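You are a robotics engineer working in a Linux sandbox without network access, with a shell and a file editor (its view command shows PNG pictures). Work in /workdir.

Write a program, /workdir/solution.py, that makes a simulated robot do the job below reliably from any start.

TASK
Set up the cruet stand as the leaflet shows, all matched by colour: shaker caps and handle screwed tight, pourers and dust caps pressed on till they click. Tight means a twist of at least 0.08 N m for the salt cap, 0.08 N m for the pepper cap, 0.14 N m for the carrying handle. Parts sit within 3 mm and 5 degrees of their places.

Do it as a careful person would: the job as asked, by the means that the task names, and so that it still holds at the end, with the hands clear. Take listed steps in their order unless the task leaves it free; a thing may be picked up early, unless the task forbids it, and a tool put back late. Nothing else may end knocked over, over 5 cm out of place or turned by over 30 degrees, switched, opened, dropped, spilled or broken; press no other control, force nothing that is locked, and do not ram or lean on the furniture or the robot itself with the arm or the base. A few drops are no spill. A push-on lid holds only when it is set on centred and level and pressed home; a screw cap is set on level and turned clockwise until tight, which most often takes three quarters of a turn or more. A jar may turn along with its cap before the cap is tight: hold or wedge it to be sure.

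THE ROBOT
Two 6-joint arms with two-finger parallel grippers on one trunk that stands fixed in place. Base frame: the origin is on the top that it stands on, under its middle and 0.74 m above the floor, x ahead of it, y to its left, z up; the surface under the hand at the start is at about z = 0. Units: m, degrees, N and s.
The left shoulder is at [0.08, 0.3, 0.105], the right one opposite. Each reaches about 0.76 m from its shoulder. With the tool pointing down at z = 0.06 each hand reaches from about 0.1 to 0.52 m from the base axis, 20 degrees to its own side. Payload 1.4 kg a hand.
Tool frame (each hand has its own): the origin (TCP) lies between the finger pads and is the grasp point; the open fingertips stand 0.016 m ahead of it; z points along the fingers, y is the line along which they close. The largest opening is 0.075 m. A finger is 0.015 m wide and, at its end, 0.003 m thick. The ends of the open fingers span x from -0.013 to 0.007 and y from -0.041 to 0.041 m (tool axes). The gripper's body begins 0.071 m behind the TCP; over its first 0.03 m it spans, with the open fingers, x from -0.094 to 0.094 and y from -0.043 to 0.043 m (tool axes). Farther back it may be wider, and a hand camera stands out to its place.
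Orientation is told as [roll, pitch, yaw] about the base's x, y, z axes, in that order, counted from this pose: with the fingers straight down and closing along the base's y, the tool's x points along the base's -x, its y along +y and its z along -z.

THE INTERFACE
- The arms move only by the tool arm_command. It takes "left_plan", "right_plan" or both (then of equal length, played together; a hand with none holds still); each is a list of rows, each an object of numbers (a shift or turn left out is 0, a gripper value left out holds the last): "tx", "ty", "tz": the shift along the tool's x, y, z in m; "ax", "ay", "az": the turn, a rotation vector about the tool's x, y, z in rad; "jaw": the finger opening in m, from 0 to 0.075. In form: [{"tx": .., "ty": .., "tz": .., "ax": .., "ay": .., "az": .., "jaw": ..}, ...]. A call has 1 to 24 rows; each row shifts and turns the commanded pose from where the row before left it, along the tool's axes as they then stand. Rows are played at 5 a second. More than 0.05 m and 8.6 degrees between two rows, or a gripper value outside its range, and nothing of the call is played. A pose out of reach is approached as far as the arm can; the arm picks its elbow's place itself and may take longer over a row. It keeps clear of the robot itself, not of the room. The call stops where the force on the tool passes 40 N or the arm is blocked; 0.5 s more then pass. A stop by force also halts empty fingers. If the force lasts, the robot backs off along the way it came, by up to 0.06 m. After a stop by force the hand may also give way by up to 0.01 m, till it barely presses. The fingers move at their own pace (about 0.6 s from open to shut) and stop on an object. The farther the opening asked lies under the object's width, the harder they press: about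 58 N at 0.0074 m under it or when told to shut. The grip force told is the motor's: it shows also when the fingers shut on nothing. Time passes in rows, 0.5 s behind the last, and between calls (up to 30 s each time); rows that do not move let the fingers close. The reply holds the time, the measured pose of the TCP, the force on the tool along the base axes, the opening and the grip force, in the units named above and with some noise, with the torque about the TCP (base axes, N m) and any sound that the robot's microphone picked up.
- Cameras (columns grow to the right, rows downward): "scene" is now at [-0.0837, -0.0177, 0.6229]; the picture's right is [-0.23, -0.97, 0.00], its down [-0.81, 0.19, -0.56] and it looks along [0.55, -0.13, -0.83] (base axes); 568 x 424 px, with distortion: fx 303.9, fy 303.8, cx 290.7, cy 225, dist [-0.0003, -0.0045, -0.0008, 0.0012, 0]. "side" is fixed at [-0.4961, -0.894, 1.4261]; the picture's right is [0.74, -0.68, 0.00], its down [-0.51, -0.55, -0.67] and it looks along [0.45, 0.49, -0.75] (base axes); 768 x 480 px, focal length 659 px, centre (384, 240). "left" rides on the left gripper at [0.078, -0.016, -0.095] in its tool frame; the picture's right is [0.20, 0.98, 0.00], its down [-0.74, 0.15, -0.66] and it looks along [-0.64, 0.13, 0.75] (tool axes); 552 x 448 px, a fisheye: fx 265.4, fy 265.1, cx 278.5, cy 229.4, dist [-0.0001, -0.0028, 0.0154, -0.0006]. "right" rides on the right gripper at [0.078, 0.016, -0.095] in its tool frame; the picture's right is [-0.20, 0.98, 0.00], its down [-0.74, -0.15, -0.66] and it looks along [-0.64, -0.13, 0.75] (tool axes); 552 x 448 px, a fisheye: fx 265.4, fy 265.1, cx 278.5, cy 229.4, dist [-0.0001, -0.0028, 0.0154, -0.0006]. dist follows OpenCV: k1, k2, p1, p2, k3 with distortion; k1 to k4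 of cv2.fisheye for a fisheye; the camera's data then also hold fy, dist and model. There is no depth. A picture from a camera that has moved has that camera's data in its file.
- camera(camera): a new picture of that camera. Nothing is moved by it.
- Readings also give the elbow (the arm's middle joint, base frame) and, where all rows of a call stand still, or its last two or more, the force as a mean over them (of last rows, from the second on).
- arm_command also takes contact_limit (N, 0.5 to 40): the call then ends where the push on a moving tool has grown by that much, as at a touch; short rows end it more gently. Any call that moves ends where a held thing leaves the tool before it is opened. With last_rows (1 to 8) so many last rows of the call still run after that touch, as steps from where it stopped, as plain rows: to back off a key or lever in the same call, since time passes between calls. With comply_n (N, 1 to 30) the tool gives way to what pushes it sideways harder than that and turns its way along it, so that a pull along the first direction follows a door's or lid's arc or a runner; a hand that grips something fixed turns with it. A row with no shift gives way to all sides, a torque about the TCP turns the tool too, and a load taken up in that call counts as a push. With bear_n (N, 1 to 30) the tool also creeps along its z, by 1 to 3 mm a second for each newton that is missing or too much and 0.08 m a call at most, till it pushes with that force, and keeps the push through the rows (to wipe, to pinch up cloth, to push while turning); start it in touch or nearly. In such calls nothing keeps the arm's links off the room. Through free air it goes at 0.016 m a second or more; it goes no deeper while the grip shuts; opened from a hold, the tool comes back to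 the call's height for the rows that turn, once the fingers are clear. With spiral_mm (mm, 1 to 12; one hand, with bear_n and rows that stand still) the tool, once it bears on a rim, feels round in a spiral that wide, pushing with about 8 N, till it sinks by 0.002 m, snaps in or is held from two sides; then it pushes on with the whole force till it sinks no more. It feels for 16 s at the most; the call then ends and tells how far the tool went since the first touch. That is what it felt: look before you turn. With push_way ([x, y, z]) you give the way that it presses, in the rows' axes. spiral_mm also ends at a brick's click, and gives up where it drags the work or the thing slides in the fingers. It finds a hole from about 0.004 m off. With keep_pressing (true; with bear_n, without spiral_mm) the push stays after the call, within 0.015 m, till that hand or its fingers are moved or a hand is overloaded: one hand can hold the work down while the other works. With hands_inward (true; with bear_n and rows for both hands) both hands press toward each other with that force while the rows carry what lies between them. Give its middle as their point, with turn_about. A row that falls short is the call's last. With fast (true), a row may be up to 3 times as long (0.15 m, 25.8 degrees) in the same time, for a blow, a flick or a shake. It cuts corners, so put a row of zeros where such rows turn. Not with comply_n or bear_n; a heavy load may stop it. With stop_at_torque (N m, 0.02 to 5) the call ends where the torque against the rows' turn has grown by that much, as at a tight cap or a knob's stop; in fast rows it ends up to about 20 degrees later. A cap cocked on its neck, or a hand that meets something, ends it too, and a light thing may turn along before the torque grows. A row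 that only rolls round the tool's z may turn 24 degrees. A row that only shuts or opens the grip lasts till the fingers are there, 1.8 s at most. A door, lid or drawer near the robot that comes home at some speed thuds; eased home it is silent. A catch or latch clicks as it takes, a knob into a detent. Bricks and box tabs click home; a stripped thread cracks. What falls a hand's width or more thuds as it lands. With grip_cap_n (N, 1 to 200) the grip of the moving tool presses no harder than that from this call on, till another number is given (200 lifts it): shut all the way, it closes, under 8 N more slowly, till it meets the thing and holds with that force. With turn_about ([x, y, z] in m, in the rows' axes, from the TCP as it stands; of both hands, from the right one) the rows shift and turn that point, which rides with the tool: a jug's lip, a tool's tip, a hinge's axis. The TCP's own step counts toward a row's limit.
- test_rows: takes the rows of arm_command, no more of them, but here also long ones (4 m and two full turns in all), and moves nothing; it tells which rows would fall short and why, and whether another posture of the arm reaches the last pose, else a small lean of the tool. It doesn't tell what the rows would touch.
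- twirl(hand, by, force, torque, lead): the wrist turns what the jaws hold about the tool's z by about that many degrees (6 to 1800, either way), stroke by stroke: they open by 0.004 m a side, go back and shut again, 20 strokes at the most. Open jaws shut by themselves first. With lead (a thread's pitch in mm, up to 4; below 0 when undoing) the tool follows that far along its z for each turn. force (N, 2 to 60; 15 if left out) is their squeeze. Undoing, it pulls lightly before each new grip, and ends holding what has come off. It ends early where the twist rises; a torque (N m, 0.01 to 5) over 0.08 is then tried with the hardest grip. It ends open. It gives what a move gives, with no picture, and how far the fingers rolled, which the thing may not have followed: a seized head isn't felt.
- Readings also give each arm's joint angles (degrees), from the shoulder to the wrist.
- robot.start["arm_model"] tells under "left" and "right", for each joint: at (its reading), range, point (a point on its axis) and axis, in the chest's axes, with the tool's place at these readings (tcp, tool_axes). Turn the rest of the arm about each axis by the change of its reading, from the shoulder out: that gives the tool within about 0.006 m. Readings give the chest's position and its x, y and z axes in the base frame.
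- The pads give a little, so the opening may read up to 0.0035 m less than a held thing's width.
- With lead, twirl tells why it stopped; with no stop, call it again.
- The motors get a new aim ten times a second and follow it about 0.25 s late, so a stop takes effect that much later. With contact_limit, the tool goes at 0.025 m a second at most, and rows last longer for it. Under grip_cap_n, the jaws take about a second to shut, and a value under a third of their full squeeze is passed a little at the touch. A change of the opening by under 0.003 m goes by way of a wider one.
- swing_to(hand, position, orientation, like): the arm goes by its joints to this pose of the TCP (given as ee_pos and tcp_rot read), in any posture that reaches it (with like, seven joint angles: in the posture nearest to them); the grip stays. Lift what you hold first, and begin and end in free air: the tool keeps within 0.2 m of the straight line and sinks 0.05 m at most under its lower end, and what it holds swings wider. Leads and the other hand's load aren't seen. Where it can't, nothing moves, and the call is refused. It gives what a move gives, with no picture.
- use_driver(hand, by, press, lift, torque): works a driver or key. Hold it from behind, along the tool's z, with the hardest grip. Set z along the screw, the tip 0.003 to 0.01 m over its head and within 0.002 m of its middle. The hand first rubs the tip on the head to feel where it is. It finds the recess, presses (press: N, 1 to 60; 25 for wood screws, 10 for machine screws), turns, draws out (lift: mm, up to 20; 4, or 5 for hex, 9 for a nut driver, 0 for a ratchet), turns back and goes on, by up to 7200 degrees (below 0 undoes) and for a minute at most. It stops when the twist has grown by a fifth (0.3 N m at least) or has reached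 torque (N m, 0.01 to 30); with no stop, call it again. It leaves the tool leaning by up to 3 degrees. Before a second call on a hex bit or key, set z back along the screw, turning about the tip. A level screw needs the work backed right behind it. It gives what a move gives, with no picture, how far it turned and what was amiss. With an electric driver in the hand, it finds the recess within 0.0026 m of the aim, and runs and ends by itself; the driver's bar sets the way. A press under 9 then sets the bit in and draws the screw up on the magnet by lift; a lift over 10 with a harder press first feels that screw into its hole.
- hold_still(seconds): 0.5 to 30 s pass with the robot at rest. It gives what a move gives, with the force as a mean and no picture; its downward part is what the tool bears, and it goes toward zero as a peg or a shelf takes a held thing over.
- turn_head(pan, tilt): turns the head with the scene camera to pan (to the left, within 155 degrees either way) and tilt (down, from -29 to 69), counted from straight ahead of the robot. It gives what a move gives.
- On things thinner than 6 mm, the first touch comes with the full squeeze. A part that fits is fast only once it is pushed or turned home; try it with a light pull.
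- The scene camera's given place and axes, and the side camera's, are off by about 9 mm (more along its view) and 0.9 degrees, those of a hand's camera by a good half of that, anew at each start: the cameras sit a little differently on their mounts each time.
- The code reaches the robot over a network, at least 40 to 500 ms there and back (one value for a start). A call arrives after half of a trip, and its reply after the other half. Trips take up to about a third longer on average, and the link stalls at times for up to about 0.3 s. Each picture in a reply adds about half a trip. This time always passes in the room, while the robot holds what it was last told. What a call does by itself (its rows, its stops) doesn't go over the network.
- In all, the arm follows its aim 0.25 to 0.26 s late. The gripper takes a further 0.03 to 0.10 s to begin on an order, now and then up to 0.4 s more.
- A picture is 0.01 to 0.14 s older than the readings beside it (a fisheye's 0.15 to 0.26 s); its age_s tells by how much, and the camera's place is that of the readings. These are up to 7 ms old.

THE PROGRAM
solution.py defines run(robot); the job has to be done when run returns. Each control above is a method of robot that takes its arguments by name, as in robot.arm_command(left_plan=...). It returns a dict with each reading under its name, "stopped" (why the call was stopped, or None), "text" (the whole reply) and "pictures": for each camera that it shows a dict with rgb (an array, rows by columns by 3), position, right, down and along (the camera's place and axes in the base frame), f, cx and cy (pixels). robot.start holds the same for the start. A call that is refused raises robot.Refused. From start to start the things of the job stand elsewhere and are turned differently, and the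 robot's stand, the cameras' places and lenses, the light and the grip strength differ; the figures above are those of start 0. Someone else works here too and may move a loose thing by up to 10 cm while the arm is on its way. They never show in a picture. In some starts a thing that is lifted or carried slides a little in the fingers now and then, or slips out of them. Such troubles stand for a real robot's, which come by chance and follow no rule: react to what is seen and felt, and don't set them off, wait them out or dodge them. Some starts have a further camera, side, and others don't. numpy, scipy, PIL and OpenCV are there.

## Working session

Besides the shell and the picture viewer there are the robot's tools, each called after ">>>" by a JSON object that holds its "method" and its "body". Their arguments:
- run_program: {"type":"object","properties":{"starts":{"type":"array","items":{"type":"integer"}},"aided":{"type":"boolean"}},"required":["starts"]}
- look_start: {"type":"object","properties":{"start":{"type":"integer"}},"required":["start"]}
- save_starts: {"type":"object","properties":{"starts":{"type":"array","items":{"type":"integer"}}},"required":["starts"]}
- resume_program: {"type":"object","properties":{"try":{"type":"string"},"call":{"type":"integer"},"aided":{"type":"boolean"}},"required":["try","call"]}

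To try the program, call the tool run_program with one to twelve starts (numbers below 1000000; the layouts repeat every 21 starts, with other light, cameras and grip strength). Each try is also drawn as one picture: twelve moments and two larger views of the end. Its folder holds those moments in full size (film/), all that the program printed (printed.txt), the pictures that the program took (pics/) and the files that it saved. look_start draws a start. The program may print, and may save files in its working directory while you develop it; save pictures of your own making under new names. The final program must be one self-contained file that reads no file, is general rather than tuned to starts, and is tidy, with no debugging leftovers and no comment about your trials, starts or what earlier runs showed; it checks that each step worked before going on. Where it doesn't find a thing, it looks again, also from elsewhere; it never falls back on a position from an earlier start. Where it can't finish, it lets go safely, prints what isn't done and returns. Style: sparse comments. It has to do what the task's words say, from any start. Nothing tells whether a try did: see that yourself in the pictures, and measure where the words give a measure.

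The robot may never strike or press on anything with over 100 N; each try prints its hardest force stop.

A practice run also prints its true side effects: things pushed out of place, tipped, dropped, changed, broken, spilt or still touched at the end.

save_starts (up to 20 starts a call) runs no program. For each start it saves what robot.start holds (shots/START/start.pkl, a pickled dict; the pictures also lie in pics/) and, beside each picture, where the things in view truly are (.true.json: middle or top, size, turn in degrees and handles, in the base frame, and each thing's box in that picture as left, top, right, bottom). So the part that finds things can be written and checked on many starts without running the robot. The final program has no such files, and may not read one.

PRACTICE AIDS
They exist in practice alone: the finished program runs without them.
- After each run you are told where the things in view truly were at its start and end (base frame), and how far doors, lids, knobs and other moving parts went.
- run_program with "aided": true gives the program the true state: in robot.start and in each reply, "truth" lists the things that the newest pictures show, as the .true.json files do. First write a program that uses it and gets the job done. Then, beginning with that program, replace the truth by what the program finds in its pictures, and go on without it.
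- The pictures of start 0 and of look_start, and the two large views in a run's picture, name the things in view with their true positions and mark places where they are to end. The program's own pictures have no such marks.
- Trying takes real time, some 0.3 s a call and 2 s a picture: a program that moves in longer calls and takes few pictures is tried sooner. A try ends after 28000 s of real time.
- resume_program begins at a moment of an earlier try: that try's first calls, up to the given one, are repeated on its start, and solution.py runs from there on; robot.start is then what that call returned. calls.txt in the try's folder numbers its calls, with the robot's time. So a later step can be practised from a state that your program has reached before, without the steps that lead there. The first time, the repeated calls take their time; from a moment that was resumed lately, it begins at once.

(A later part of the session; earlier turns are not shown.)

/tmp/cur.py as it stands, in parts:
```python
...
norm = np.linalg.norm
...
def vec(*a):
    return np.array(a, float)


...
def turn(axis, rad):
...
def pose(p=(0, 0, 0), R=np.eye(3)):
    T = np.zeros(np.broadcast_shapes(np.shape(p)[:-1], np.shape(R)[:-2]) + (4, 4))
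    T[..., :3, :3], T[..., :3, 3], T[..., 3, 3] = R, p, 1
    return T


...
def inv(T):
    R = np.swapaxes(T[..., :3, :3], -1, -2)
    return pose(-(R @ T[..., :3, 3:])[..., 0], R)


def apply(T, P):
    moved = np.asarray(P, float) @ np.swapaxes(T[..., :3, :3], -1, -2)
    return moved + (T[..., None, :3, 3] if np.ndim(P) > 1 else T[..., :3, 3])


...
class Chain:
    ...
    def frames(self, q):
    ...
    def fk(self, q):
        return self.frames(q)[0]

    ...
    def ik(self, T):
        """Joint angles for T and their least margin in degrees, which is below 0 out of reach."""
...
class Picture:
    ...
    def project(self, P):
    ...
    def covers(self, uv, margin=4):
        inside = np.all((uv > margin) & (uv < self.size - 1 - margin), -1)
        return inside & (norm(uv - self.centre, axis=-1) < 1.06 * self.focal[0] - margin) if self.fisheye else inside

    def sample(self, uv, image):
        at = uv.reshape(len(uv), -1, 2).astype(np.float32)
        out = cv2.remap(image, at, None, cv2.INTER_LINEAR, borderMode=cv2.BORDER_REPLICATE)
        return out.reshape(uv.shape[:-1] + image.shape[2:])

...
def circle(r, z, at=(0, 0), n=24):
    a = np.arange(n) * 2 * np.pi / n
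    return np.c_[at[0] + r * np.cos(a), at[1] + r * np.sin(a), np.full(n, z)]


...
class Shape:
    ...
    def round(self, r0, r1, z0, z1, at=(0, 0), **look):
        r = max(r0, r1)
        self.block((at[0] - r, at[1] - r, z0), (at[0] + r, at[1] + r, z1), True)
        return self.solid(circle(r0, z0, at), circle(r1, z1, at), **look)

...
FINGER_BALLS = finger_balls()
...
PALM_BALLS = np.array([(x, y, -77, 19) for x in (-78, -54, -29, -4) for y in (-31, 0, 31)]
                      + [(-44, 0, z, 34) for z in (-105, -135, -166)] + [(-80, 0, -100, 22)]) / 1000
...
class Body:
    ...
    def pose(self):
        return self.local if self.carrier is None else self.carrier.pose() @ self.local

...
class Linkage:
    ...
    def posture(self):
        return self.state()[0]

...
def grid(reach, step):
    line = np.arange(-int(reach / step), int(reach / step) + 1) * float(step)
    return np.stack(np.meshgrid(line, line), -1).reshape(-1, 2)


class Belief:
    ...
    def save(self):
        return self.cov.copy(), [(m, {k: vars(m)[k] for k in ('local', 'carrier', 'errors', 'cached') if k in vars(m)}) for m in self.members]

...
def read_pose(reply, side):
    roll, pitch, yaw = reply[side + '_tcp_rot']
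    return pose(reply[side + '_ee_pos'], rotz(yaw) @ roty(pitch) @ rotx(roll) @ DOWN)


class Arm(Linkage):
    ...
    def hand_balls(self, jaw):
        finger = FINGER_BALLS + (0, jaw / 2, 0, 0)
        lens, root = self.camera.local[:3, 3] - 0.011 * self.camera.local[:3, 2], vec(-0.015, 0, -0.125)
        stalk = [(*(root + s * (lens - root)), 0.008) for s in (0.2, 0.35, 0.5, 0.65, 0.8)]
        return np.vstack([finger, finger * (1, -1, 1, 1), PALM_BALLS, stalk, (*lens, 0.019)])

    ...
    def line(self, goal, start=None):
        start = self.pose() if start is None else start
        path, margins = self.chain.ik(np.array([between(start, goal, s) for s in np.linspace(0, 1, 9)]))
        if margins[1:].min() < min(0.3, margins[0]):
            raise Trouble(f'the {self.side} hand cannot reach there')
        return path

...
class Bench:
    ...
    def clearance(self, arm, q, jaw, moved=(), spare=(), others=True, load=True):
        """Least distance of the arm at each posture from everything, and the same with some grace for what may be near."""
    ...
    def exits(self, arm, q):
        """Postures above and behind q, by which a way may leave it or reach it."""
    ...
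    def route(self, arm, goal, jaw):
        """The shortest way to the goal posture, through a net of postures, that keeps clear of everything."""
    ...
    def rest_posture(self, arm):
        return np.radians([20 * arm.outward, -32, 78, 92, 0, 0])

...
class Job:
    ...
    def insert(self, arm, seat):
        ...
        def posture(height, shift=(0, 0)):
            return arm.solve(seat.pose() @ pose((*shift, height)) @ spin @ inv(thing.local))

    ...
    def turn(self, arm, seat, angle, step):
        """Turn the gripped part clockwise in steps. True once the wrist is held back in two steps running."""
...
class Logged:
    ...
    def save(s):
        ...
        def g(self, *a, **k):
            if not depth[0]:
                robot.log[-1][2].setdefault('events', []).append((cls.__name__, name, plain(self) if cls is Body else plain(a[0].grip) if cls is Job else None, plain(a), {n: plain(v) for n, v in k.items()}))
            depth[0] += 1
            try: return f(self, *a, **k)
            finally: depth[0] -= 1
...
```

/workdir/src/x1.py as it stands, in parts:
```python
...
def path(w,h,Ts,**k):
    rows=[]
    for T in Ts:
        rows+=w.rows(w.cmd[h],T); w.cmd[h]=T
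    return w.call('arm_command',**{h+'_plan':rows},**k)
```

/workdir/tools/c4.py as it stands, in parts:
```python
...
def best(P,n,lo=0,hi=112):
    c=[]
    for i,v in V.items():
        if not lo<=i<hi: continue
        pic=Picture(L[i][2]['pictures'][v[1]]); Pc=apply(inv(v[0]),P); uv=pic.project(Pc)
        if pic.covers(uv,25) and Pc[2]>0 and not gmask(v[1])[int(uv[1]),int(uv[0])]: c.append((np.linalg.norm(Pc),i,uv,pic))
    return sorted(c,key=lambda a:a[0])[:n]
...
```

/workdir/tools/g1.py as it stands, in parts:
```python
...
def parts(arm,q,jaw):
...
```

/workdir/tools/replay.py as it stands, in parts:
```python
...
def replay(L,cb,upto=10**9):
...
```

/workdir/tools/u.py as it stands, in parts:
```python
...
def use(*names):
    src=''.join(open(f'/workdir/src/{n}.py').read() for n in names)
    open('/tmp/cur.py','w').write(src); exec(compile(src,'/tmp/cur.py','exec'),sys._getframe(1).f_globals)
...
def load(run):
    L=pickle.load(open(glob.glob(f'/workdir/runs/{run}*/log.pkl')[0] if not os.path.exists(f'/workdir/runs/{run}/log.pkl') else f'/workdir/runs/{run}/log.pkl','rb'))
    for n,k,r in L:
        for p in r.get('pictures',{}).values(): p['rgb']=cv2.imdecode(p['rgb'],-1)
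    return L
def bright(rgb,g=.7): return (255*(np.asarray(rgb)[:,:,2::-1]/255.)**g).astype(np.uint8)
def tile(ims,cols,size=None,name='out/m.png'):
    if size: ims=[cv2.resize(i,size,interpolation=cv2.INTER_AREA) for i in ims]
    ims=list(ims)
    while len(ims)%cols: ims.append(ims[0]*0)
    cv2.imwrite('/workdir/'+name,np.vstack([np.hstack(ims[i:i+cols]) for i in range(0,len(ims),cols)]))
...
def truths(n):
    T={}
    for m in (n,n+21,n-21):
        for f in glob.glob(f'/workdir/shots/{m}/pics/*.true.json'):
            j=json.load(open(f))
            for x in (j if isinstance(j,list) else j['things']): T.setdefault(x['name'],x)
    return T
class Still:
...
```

```bash
cd /workdir; cat > tools/g2.py <<'E'
from g1 import *
from scipy.optimize import least_squares
keep=[]
for d in data:
    r=parts(*d[:3]); 
    if min(v for k,v in r.items() if 'mast' in k or 'oped' in k or 'oarm' in k)>0.02 or not d[3]: keep.append(d)
y=np.array([d[3] for d in keep]); jaw=np.array([d[2] for d in keep]); sgn=np.array([d[0].outward for d in keep])
Q=np.array([d[1] for d in keep]); ch=b.arms[0].chain
T,pts,axes=ch.frames(Q); T[:,:3,3]-=ch.foot; pts=pts-ch.foot
M=np.stack([np.ones(len(Q)),sgn,np.ones(len(Q))],1)
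pickle.dump((Q,y,jaw,sgn,T,pts,axes,np.array([d[4] for d in keep])),open('/tmp/g.pkl','wb'))
print(len(y),y.sum())
import matplotlib
E
cd tools; python g2.py 2>&1 | tail -3 | head -1; cat > g3.py <<'E'
from u import *
use('geo')
from scipy.optimize import least_squares
Q,y,jaw,sgn,T,pts,axes,short=pickle.load(open('/tmp/g.pkl','rb'))
def seg(P,A,B):
    d=B-A; t=np.clip(np.sum((P-A)*d,-1)/(np.sum(d*d,-1)+1e-12),0,1); return norm(P-A-t[...,None]*d,axis=-1)
R1=turn(2,Q[:,0]); R2=R1@turn(1,Q[:,1])
def model(x,K,full=False):
    H=x[:4*K].reshape(K,4); c=x[4*K:]
    C=np.repeat(H[None,:,:3],len(Q),0); C[:,0,1]*=sgn
    P=np.einsum('nij,nkj->nki',T[:,:3,:3],C)+T[:,None,:3,3]*1000
    d1=seg(P,vec(c[0],0,c[1]),vec(c[0],0,c[2]))-c[3]
    A=pts[:,1]*1000+R2@vec(c[4],0,c[5]); B=pts[:,1]*1000+R2@vec(c[6],0,c[7])
    d2=seg(P,A[:,None],B[:,None])-c[8]
    d3=norm(P-(R1@vec(c[9],0,c[10]))[:,None],axis=-1)-c[11]
    D=np.stack([d1,d2,d3],-1)-H[None,:,3:]
    return D if full else D.min((1,2))
rng=np.random.default_rng(0); best=None
for trial in range(12):
    H=np.array([[84,-17,-103,25],[0,30,0,20],[0,-30,0,20],[-10,30,-70,30],[-10,-30,-70,30],[-70,0,-80,40],[0,0,-30,30],[20,0,-110,30]],float); K=len(H)
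    x0=np.r_[(H+rng.normal(0,10,H.shape)).ravel(),0,-100,-30,60,0,40,0,260,45,0,0,55]
    def res(x):
        f=model(x,K); return np.r_[np.where(y==1,np.maximum(f+0.5,0),np.maximum(0.5-f,0)),0.02*(x-x0)]
    s=least_squares(res,x0,loss='soft_l1',f_scale=2,max_nfev=60)
    if best is None or s.cost<best.cost: best=s
    print(round(s.cost),end=' ',flush=True)
x=best.x; f=model(x,K); D=model(x,K,True)
print('\n',x[:4*K].reshape(K,4).round(),x[4*K:].round())
print('blocked f',np.percentile(f[y==1],[50,75,90,97,99,100]),'free',np.percentile(f[y==0],[0,1,3,10]))
print(np.bincount(D[y==1].reshape(y.sum(),-1).argmin(1),minlength=3*K).reshape(K,3))
for j in (.02,.05,.075): print(j,np.mean(f[(y==1)&(jaw==j)]))
E
python g3.py
```

```text
  File "/workdir/tools/g2.py", line 13, in <module>
3115 3396 3727 3034 3270 3115 3112 3480 3061 3062 3409 3303 
 [[  75.  -18. -120.   27.]
 [  -3.   38.    1.   21.]
 [  -2.  -57.    8.    6.]
 [  -3.   55.  -62.   21.]
 [  -9.  -39.  -56.   33.]
 [ -58.   -1.  -66.   73.]
 [   9.  -15.  -25.   23.]
 [  10.   -7. -129.   15.]] [ -48. -119. -119.  116.   19.   37.  -25.  260.   26.   19.    2.   38.]
blocked f [-2.56  0.6   5.61 11.34 14.37 19.94] free [-64.46  -9.27  -3.23   0.66]
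[[ 17 144  69]
 [ 68   0  19]
 [ 69   0  20]
 [  6   9  53]
 [  3   8  57]
 [ 17   2  52]
 [  4   1   7]
 [  0   0   3]]
0.02 -3.4900093134165266
0.05 -1.949936275751876
0.075 -2.051656904733885
```

```bash
cd /workdir/tools; cat > g4.py <<'E'
from u import *
use('geo')
Q,y,jaw,sgn,T,pts,axes,short=pickle.load(open('/tmp/g.pkl','rb'))
ims=[]
cam=apply(T,np.zeros(3))+np.einsum('nij,nj->ni',T[:,:3,:3],np.c_[0.084+0*sgn,-0.017*sgn,-0.103+0*sgn])
R1=turn(2,-Q[:,0])
def plot(P,name,sel,top=False):
    im=np.full((420,420,3),255,np.uint8)
    for p,b in sorted(zip(P[sel],y[sel]),key=lambda t:t[1]):
        u,v=(210+p[0]*900,210-p[1]*900) if top else (20+np.hypot(p[0],p[1])*1400,290-p[2]*1400)
        cv2.circle(im,(int(u),int(v)),1+int(b),(0,0,255) if b else (0,160,0),-1)
    if not top:
        for k in range(0,300,50): cv2.line(im,(20+int(k*1.4),0),(20+int(k*1.4),420),(200,200,200)); cv2.line(im,(0,430-int(k*1.4)),(420,430-int(k*1.4)),(200,200,200))
    else:
        for k in (50,100,150): cv2.circle(im,(210,210),int(k*.9),(200,200,200))
    cv2.putText(im,name,(3,14),0,.5,(0,0,0)); ims.append(im)
al=np.ones(len(y),bool)
tcp=T[:,:3,3]; palm=apply(T,vec(-0.03,0,-0.08))
plot(tcp,'tcp',al); plot(cam,'cam',al); plot(palm,'palm',al)
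far=np.hypot(cam[:,0],cam[:,1])>0.13
plot(tcp*np.c_[sgn*0+1,sgn,sgn*0+1],'tcp top cam far',far&(tcp[:,2]<-0.04),True); plot(np.einsum('nij,nj->ni',R1,cam),'cam top link1',al,True); plot(tcp,'tcp cam far',far)
tile(ims,3)
E
python g4.py
```

```text
(no output)
```

View /workdir/out/m.png

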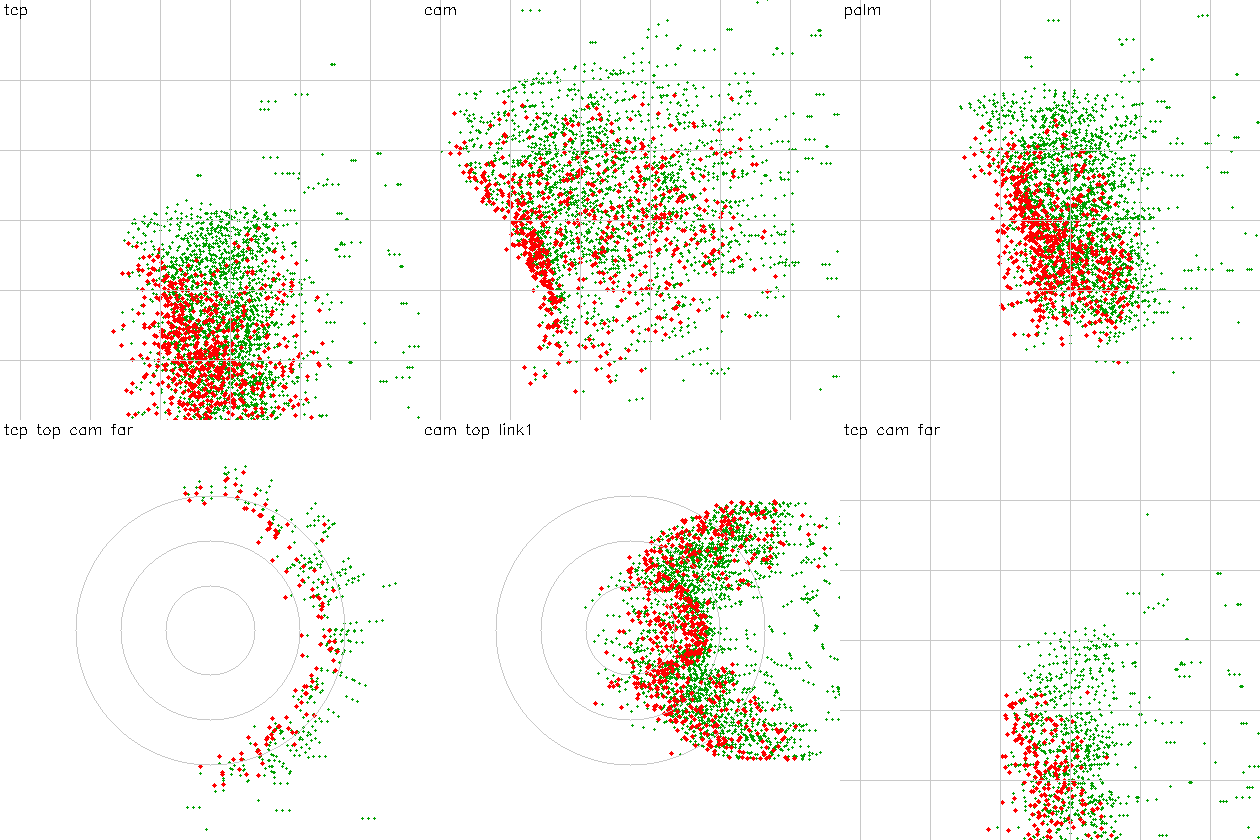

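```bash
cd /workdir/tools; cat > g3.py <<'E'
from u import *
use('geo','vision','parts')
from scipy.optimize import least_squares
Q,y,jaw,sgn,T,pts,axes,short=pickle.load(open('/tmp/g.pkl','rb'))
def seg(P,A,B):
    d=B-A; t=np.clip(np.sum((P-A)*d,-1)/(np.sum(d*d,-1)+1e-12),0,1); return norm(P-A-t[...,None]*d,axis=-1)
def box(P,m,h):
    d=np.abs(P-m)-h; return norm(np.maximum(d,0),axis=-1)+np.minimum(d.max(-1),0)
R1=turn(2,Q[:,0]); R2=R1@turn(1,Q[:,1])
fb=(FINGER_BALLS[::3]+(0,.0375,0,0))*1000
hand=np.vstack([fb,fb*(1,-1,1,1),PALM_BALLS*1000]); group=np.r_[np.zeros(2*len(fb),int),np.ones(len(PALM_BALLS),int),2]
P0=apply(T,hand[:,:3]/1000)*1000
def model(x,full=False):
    cam=apply(T,np.zeros(3))*1000+np.einsum('nij,nj->ni',T[:,:3,:3],x[:3]*np.c_[sgn*0+1,sgn,sgn*0+1])
    P=np.concatenate([P0,cam[:,None]],1); r=np.r_[hand[:,3],19]+np.r_[0,x[3:5]][group]; c=x[5:]
    d1=box(P,vec(c[0],0,-105),np.abs(c[1:4]))-c[4]
    A=pts[:,1]*1000+R2@vec(c[5],0,c[6]); B=pts[:,1]*1000+R2@vec(c[7],0,260)
    d2=seg(P,A[:,None],B[:,None])-c[8]
    d3=seg(P,(R1@vec(c[9],0,c[10]))[:,None],(R1@vec(c[12],0,c[13]))[:,None])-c[11]
    D=np.stack([d1,d2,d3],-1)-r[None,:,None]
    return D if full else D.min((1,2))
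rng=np.random.default_rng(0); best=None
for trial in range(6):
    x0=np.array([84,-17,-103,0,0, 0,40,100,60,15, 0,40,0,45, 0,-60,50,10,0],float); x0+=rng.normal(0,8,len(x0))
    def res(x):
        f=model(x); return np.r_[np.where(y==1,np.maximum(f+0.5,0),np.maximum(0.5-f,0)),0.02*(x-x0)]
    s=least_squares(res,x0,loss='soft_l1',f_scale=1,max_nfev=40)
    if best is None or s.cost<best.cost: best=s
    print(round(s.cost),end=' ',flush=True)
x=best.x; f=model(x); D=model(x,True)
print('\n',x.round())
print('blocked f',np.percentile(f[y==1],[50,75,90,97,99,100]),'free',np.percentile(f[y==0],[0,1,3,10]))
k=D[y==1].reshape(y.sum(),-1).argmin(1)
for g in range(3):
  for b in range(3):
    m=(group[k//3]==g)&(k%3==b)
    if m.any(): print(g,b,m.sum(),np.percentile(f[y==1][m],[0,10,50,90,100]))
E
python g3.py
```

```text
605 529 1254 1392 527 529 
 [  80.  -18. -111.   -7.   -3.    0.   14.   84.   45.   25.   12.   17.  -39.   39.   11.  -28.   48.   20.   -2.]
blocked f [-3.06 -0.33  1.82  4.19  5.7  18.35] free [-9.68 -3.11 -1.07  1.61]
0 0 156 [-13.09  -8.13  -3.     2.19   5.56]
0 1 39 [-9.46 -7.14 -2.88  6.06 18.35]
0 2 207 [-12.31  -7.14  -3.43   0.6   11.11]
1 0 1 [-3.25 -3.25 -3.25 -3.25 -3.25]
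1 1 1 [-2.27 -2.27 -2.27 -2.27 -2.27]
1 2 9 [-8.55 -7.47 -5.17 -1.88  1.44]
2 0 8 [-7.03 -5.98 -2.59  2.08  4.24]
2 1 148 [-10.61  -6.81  -2.89   1.82   5.76]
2 2 59 [-10.92  -5.97  -1.93   1.94   4.07]
```

```bash
cd /workdir/tools; cat > g5.py <<'E'
from u import *
use('geo','vision','parts','belief','arm','bench','things','plan','job','dev','x5')
class R: start=load('014_start3')[0][2]
job=Job(R); b=job.bench
def seg(P,A,B):
    d=B-A; t=np.clip(np.sum((P-A)*d,-1)/(np.sum(d*d,-1)+1e-12),0,1); return norm(P-A-t[...,None]*d,axis=-1)
def box(P,m,h):
    d=np.abs(P-m)-h; return norm(np.maximum(d,0),axis=-1)+np.minimum(d.max(-1),0)
def f(arm,q,jaw):
    T,pts,_=arm.chain.frames(q); H=arm.hand_balls(jaw); P=(apply(T,H[:,:3])-arm.chain.foot)*1000; r=H[:,3]*1000
    R1=turn(2,q[0]); R2=R1@turn(1,q[1]); s=(pts[1]-arm.chain.foot)*1000
    D=np.stack([box(P,vec(0,0,-105),vec(14,84,45))-25,seg(P,s+R2@vec(12,0,17),s+R2@vec(-39,0,260))-39,seg(P,R1@vec(11,0,-28),R1@vec(20,0,-2))-48],1)-r[:,None]
    return D.min(0).round(),D.argmin(0)
for run,ids,s in (('014_start6',[642],0),('014_start6',[726],1),('014_start4',[357,375,399,417],1)):
  L=load(run)
  for idx in ids:
    r=L[idx][2]; arm=b.arms[s]; q=arm.chain.ik(read_pose(r,arm.side))[0]
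    print(run,idx,r[arm.side+'_width'],f(arm,q,r[arm.side+'_width']),f(arm,q,.075))
E
python g5.py
```

```text
014_start6 642 0.0389 (array([29., 18., -1.]), array([127, 127, 127])) (array([29., 18., -1.]), array([127, 127, 127]))
014_start6 726 0.0323 (array([11., 33., 35.]), array([  0, 117,  43])) (array([-3., 16., 16.]), array([ 0, 43, 43]))
014_start4 357 0.0585 (array([14., 36., 36.]), array([  3, 127,  33])) (array([ 6., 31., 30.]), array([ 3, 43, 33]))
014_start4 375 0.0585 (array([ 5., 28., 32.]), array([ 29, 127,  43])) (array([-3., 28., 26.]), array([ 25, 127,  43]))
014_start4 399 0.0585 (array([14., 31., 32.]), array([ 7, 43, 33])) (array([ 7., 25., 25.]), array([ 7, 43, 33]))
014_start4 417 0.0585 (array([ 5., 30., 27.]), array([25, 48, 43])) (array([-3., 24., 21.]), array([21, 48, 43]))
```

```bash
cd /workdir
cd tools; cat > /tmp/a.py <<'E'
import sys; sys.path.insert(0,'/workdir/tools')
from replay import *
L=load('014_start6')
t=time.time(); job=replay(L,lambda *a:None,487); print(time.time()-t)
b=job.bench; b.keep_high=False; arm=b.arms[0]
pickle.dump(b.belief.save()[0],open('/tmp/cov.pkl','wb'))
q=arm.posture(); print(np.degrees(q),arm.pose()[:3,3],arm.width,b.clearance(arm,q[None],arm.width), b.clearance(arm,b.rest_posture(arm)[None],arm.width))
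print(np.degrees(b.arms[1].posture()),b.arms[1].pose()[:3,3])
for k in range(4):
    t=time.time(); print(b.route(arm,b.rest_posture(arm),arm.width) is not None,time.time()-t)
E=np.array(b.exits(arm,q)); print(len(E),b.clearance(arm,E,arm.width)[0]*1000)
E
python /tmp/a.py
```

```text
28.42487406730652
[-46.7   26.2   30.7   78.04 -23.27 -40.06] [ 0.43 -0.03  0.29] 0.0597 (array([0.03]), array([0.03])) (array([0.03]), array([0.03]))
[  8.71  30.93  58.85  78.89 -61.85 -97.5 ] [ 0.49 -0.11  0.15]
True 0.035680532455444336
True 0.03566479682922363
True 0.03422904014587402
True 0.035440921783447266
17 [30. 30. 30. 30. 30. 30. 30. 30. 30. 30. 30. 30. 30. 30. 30. 30. 30.]
```

```bash
cd /workdir/tools; sed -i 's/None,487/None,486/' /tmp/a.py; cat >> /tmp/a.py <<'E'
print(b.clearance(arm,q[None],arm.width,others=False))
for e in E: 
    leg=np.linspace(q,e,12); print((b.clearance(arm,leg,arm.width)[0]*1000).round(), (arm.chain.fk(e)[:3,3]-arm.pose()[:3,3]).round(2))
E
python /tmp/a.py
```

```text
32.465784788131714
[-46.32  38.84  42.73  76.66 -21.44 -40.42] [ 0.42 -0.03  0.11] 0.0597 (array([0.01]), array([0.01])) (array([0.03]), array([0.03]))
[  8.76  30.6   59.05  78.88 -61.91 -97.3 ] [ 0.49 -0.11  0.15]
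False 0.3479804992675781
False 0.31273961067199707
False 0.3546257019042969
True 0.25601673126220703
17 [15.21 30.   30.   29.72 30.   30.   30.   30.   30.   30.   30.   30.   30.   30.   30.   26.96  2.83]
(array([0.01]), array([0.01]))
[ 5.  6.  6.  6.  6.  6.  6.  7.  9. 11. 13. 15.] [0.   0.   0.03]
[ 5.  2. -1.  1.  6. 11. 16. 21. 25. 29. 30. 30.] [-0.04  0.04  0.03]
[ 5. -0.  4. 13. 22. 24. 27. 29. 30. 30. 30. 30.] [-0.09  0.08  0.03]
[ 5.  6.  6.  7. 10. 14. 18. 20. 21. 24. 27. 30.] [-0.   -0.    0.06]
[ 5.  2.  0.  7. 14. 21. 24. 28. 30. 30. 30. 30.] [-0.04  0.04  0.06]
[ 5. -1.  7. 17. 27. 30. 30. 30. 30. 30. 30. 30.] [-0.09  0.08  0.06]
[ 5.  6.  7. 13. 18. 20. 24. 29. 30. 30. 30. 30.] [-0.   0.   0.1]
[ 5.  3.  6. 16. 19. 24. 30. 30. 30. 30. 30. 30.] [-0.04  0.04  0.1 ]
[ 5. -0. 12. 23. 30. 30. 30. 30. 30. 30. 30. 30.] [-0.09  0.08  0.1 ]
[ 5.  6. 12. 16. 21. 29. 30. 30. 30. 30. 30. 30.] [0.   0.   0.15]
[ 5.  4. 14. 20. 30. 30. 30. 30. 30. 30. 30. 30.] [-0.04  0.04  0.15]
[ 5.  4. 19. 26. 30. 30. 30. 30. 30. 30. 30. 30.] [-0.09  0.08  0.15]
[ 5.  5. 13. 15. 27. 30. 30. 30. 30. 30. 30. 30.] [ 0.  -0.   0.2]
[ 5.  7. 20. 30. 30. 30. 30. 30. 30. 30. 30. 30.] [-0.04  0.04  0.2 ]
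[ 5.  8. 21. 30. 30. 30. 30. 30. 30. 30. 30. 30.] [-0.09  0.08  0.2 ]
[ 5.  6.  6.  6.  8. 11. 15. 19. 23. 25. 26. 27.] [-0.03 -0.    0.04]
[ 5.  3.  0. -2.  1.  4.  7. 11. 10.  6.  4.  3.] [-0.04  0.03  0.  ]
```

```bash
cd /workdir/tools; cat > w1.py <<'E'
from u import *
use('geo','vision','parts','belief','arm','bench','things','plan','job','dev','x5')
def chroma(pic,P,q=50):
    uv=pic.project(apply(inv(pic.given),P)); uv=uv[pic.covers(uv)]
    if len(uv)<5: return np.full(3,np.nan)
    c=np.log(pic.sample(uv,pic.rgb)+8); return np.median(np.c_[c[:,1]-c[:,0],c[:,2]-c[:,1],c.max(1)],0)
for n in range(0,40,2):
    S=Still(n).start; t=truths(n); B=t['cruet board']['centre']; line=f'{n:2d}'
    P=np.c_[grid(.4,.02),np.full(41*41,.012)]; P=P[np.abs(P[:,0])<.14]+(*B[:2],0)
    for cam in ('scene','left','right'):
        pic=Picture(S['pictures'][cam]); w=chroma(pic,P)
        c=np.log(pic.rgb[::4,::4]+8).reshape(-1,3); a,b,l=c[:,1]-c[:,0],c[:,2]-c[:,1],c.max(1)
        m=(l>np.percentile(l,60))&(a<-.1)&(b<-.15)
        line+=f' | {w[0]:.2f} {w[1]:.2f} {w[2]:.1f}  auto {np.median(a[m]):.2f} {np.median(b[m]):.2f}'
    print(line)
E
python w1.py
```

```text
 0 | -0.23 -0.46 5.1  auto -0.34 -0.59 | -0.26 -0.49 5.1  auto -0.26 -0.48 | -0.27 -0.45 5.1  auto -0.25 -0.44
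 2 | -0.26 -0.49 5.1  auto -0.34 -0.52 | -0.23 -0.48 5.0  auto -0.25 -0.47 | -0.28 -0.46 5.0  auto -0.25 -0.46
 4 | -0.27 -0.52 5.1  auto -0.28 -0.53 | -0.26 -0.51 5.2  auto -0.27 -0.50 | -0.29 -0.49 5.1  auto -0.25 -0.47
 6 | -0.27 -0.47 5.0  auto -0.34 -0.51 | -0.26 -0.48 5.1  auto -0.26 -0.48 | -0.28 -0.49 5.1  auto -0.27 -0.48
 8 | -0.20 -0.46 5.0  auto -0.32 -0.62 | -0.24 -0.52 4.8  auto -0.26 -0.50 | -0.26 -0.48 5.1  auto -0.24 -0.48
10 | -0.27 -0.45 5.1  auto -0.39 -0.56 | -0.26 -0.46 4.8  auto -0.27 -0.45 | -0.23 -0.43 5.0  auto -0.23 -0.43
12 | -0.24 -0.47 5.0  auto -0.34 -0.56 | -0.24 -0.50 4.9  auto -0.25 -0.49 | -0.25 -0.50 5.0  auto -0.24 -0.50
14 | -0.26 -0.46 5.1  auto -0.36 -0.55 | -0.22 -0.48 4.8  auto -0.22 -0.48 | -0.28 -0.51 5.1  auto -0.27 -0.50
16 | -0.21 -0.46 5.1  auto -0.34 -0.68 | -0.22 -0.50 5.1  auto -0.24 -0.49 | -0.25 -0.45 5.0  auto -0.24 -0.45
18 | -0.18 -0.44 4.9  auto -0.30 -0.59 | -0.25 -0.47 5.1  auto -0.25 -0.47 | -0.24 -0.44 5.2  auto -0.23 -0.44
20 | -0.26 -0.48 4.9  auto -0.35 -0.55 | -0.25 -0.49 4.7  auto -0.26 -0.49 | -0.27 -0.47 4.9  auto -0.25 -0.47
22 | -0.28 -0.47 5.1  auto -0.38 -0.56 | -0.30 -0.49 4.9  auto -0.29 -0.48 | -0.31 -0.49 5.0  auto -0.29 -0.49
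24 | -0.23 -0.46 5.1  auto -0.35 -0.59 | -0.23 -0.47 5.1  auto -0.24 -0.47 | -0.24 -0.47 5.0  auto -0.24 -0.46
26 | -0.28 -0.47 5.0  auto -0.35 -0.50 | -0.24 -0.45 5.0  auto -0.25 -0.46 | -0.23 -0.44 4.9  auto -0.23 -0.45
28 | -0.26 -0.48 5.0  auto -0.36 -0.55 | -0.24 -0.48 5.1  auto -0.25 -0.48 | -0.24 -0.47 5.0  auto -0.23 -0.47
30 | -0.29 -0.51 5.2  auto -0.36 -0.55 | -0.21 -0.47 4.9  auto -0.22 -0.48 | -0.21 -0.45 5.1  auto -0.20 -0.45
32 | -0.27 -0.47 5.0  auto -0.28 -0.49 | -0.22 -0.46 4.9  auto -0.24 -0.48 | -0.19 -0.43 5.0  auto -0.18 -0.43
34 | -0.20 -0.46 5.1  auto -0.32 -0.61 | -0.29 -0.51 4.8  auto -0.28 -0.49 | -0.27 -0.49 5.1  auto -0.25 -0.48
36 | -0.18 -0.36 5.0  auto -0.29 -0.48 | -0.21 -0.41 5.1  auto -0.22 -0.41 | -0.23 -0.41 5.0  auto -0.22 -0.41
38 | -0.26 -0.46 5.1  auto -0.35 -0.52 | -0.26 -0.47 5.2  auto -0.26 -0.47 | -0.28 -0.48 5.1  auto -0.28 -0.48
```

```bash
cd /workdir/tools; python -c "
import cv2; print(cv2.__version__, cv2.createLineSegmentDetector())"; cat > /tmp/a.py <<'E'
import sys; sys.path.insert(0,'/workdir/tools')
from u import *
ims=[]
for run in ('014_start4','014_start6'):
    L=load(run); ids=[i for i,l in enumerate(L[:33]) if l[0]=='camera']; print(ids,[L[i][1]['camera'] for i in ids])
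    for i in [ids[3]]+ids[-8:-3]:
        c=L[i][1]['camera']; im=bright(L[i][2]['pictures'][c]['rgb'],.85)
        ims.append(im if c=='scene' else im[::-1,::-1].copy())
tile(ims,3,(500,390))
E
python /tmp/a.py
```

```text
4.12.0 < cv2.LineSegmentDetector 0x7fb6c6858c10>
[1, 2, 10, 11, 13, 15, 18, 20, 23, 24, 26, 27, 29, 30] ['left', 'right', 'scene', 'scene', 'left', 'left', 'right', 'right', 'right', 'scene', 'right', 'scene', 'right', 'scene']
[1, 2, 10, 11, 13, 15, 18, 20, 23, 24, 26, 27, 29, 30] ['left', 'right', 'scene', 'scene', 'left', 'left', 'right', 'right', 'right', 'scene', 'right', 'scene', 'right', 'scene']
```

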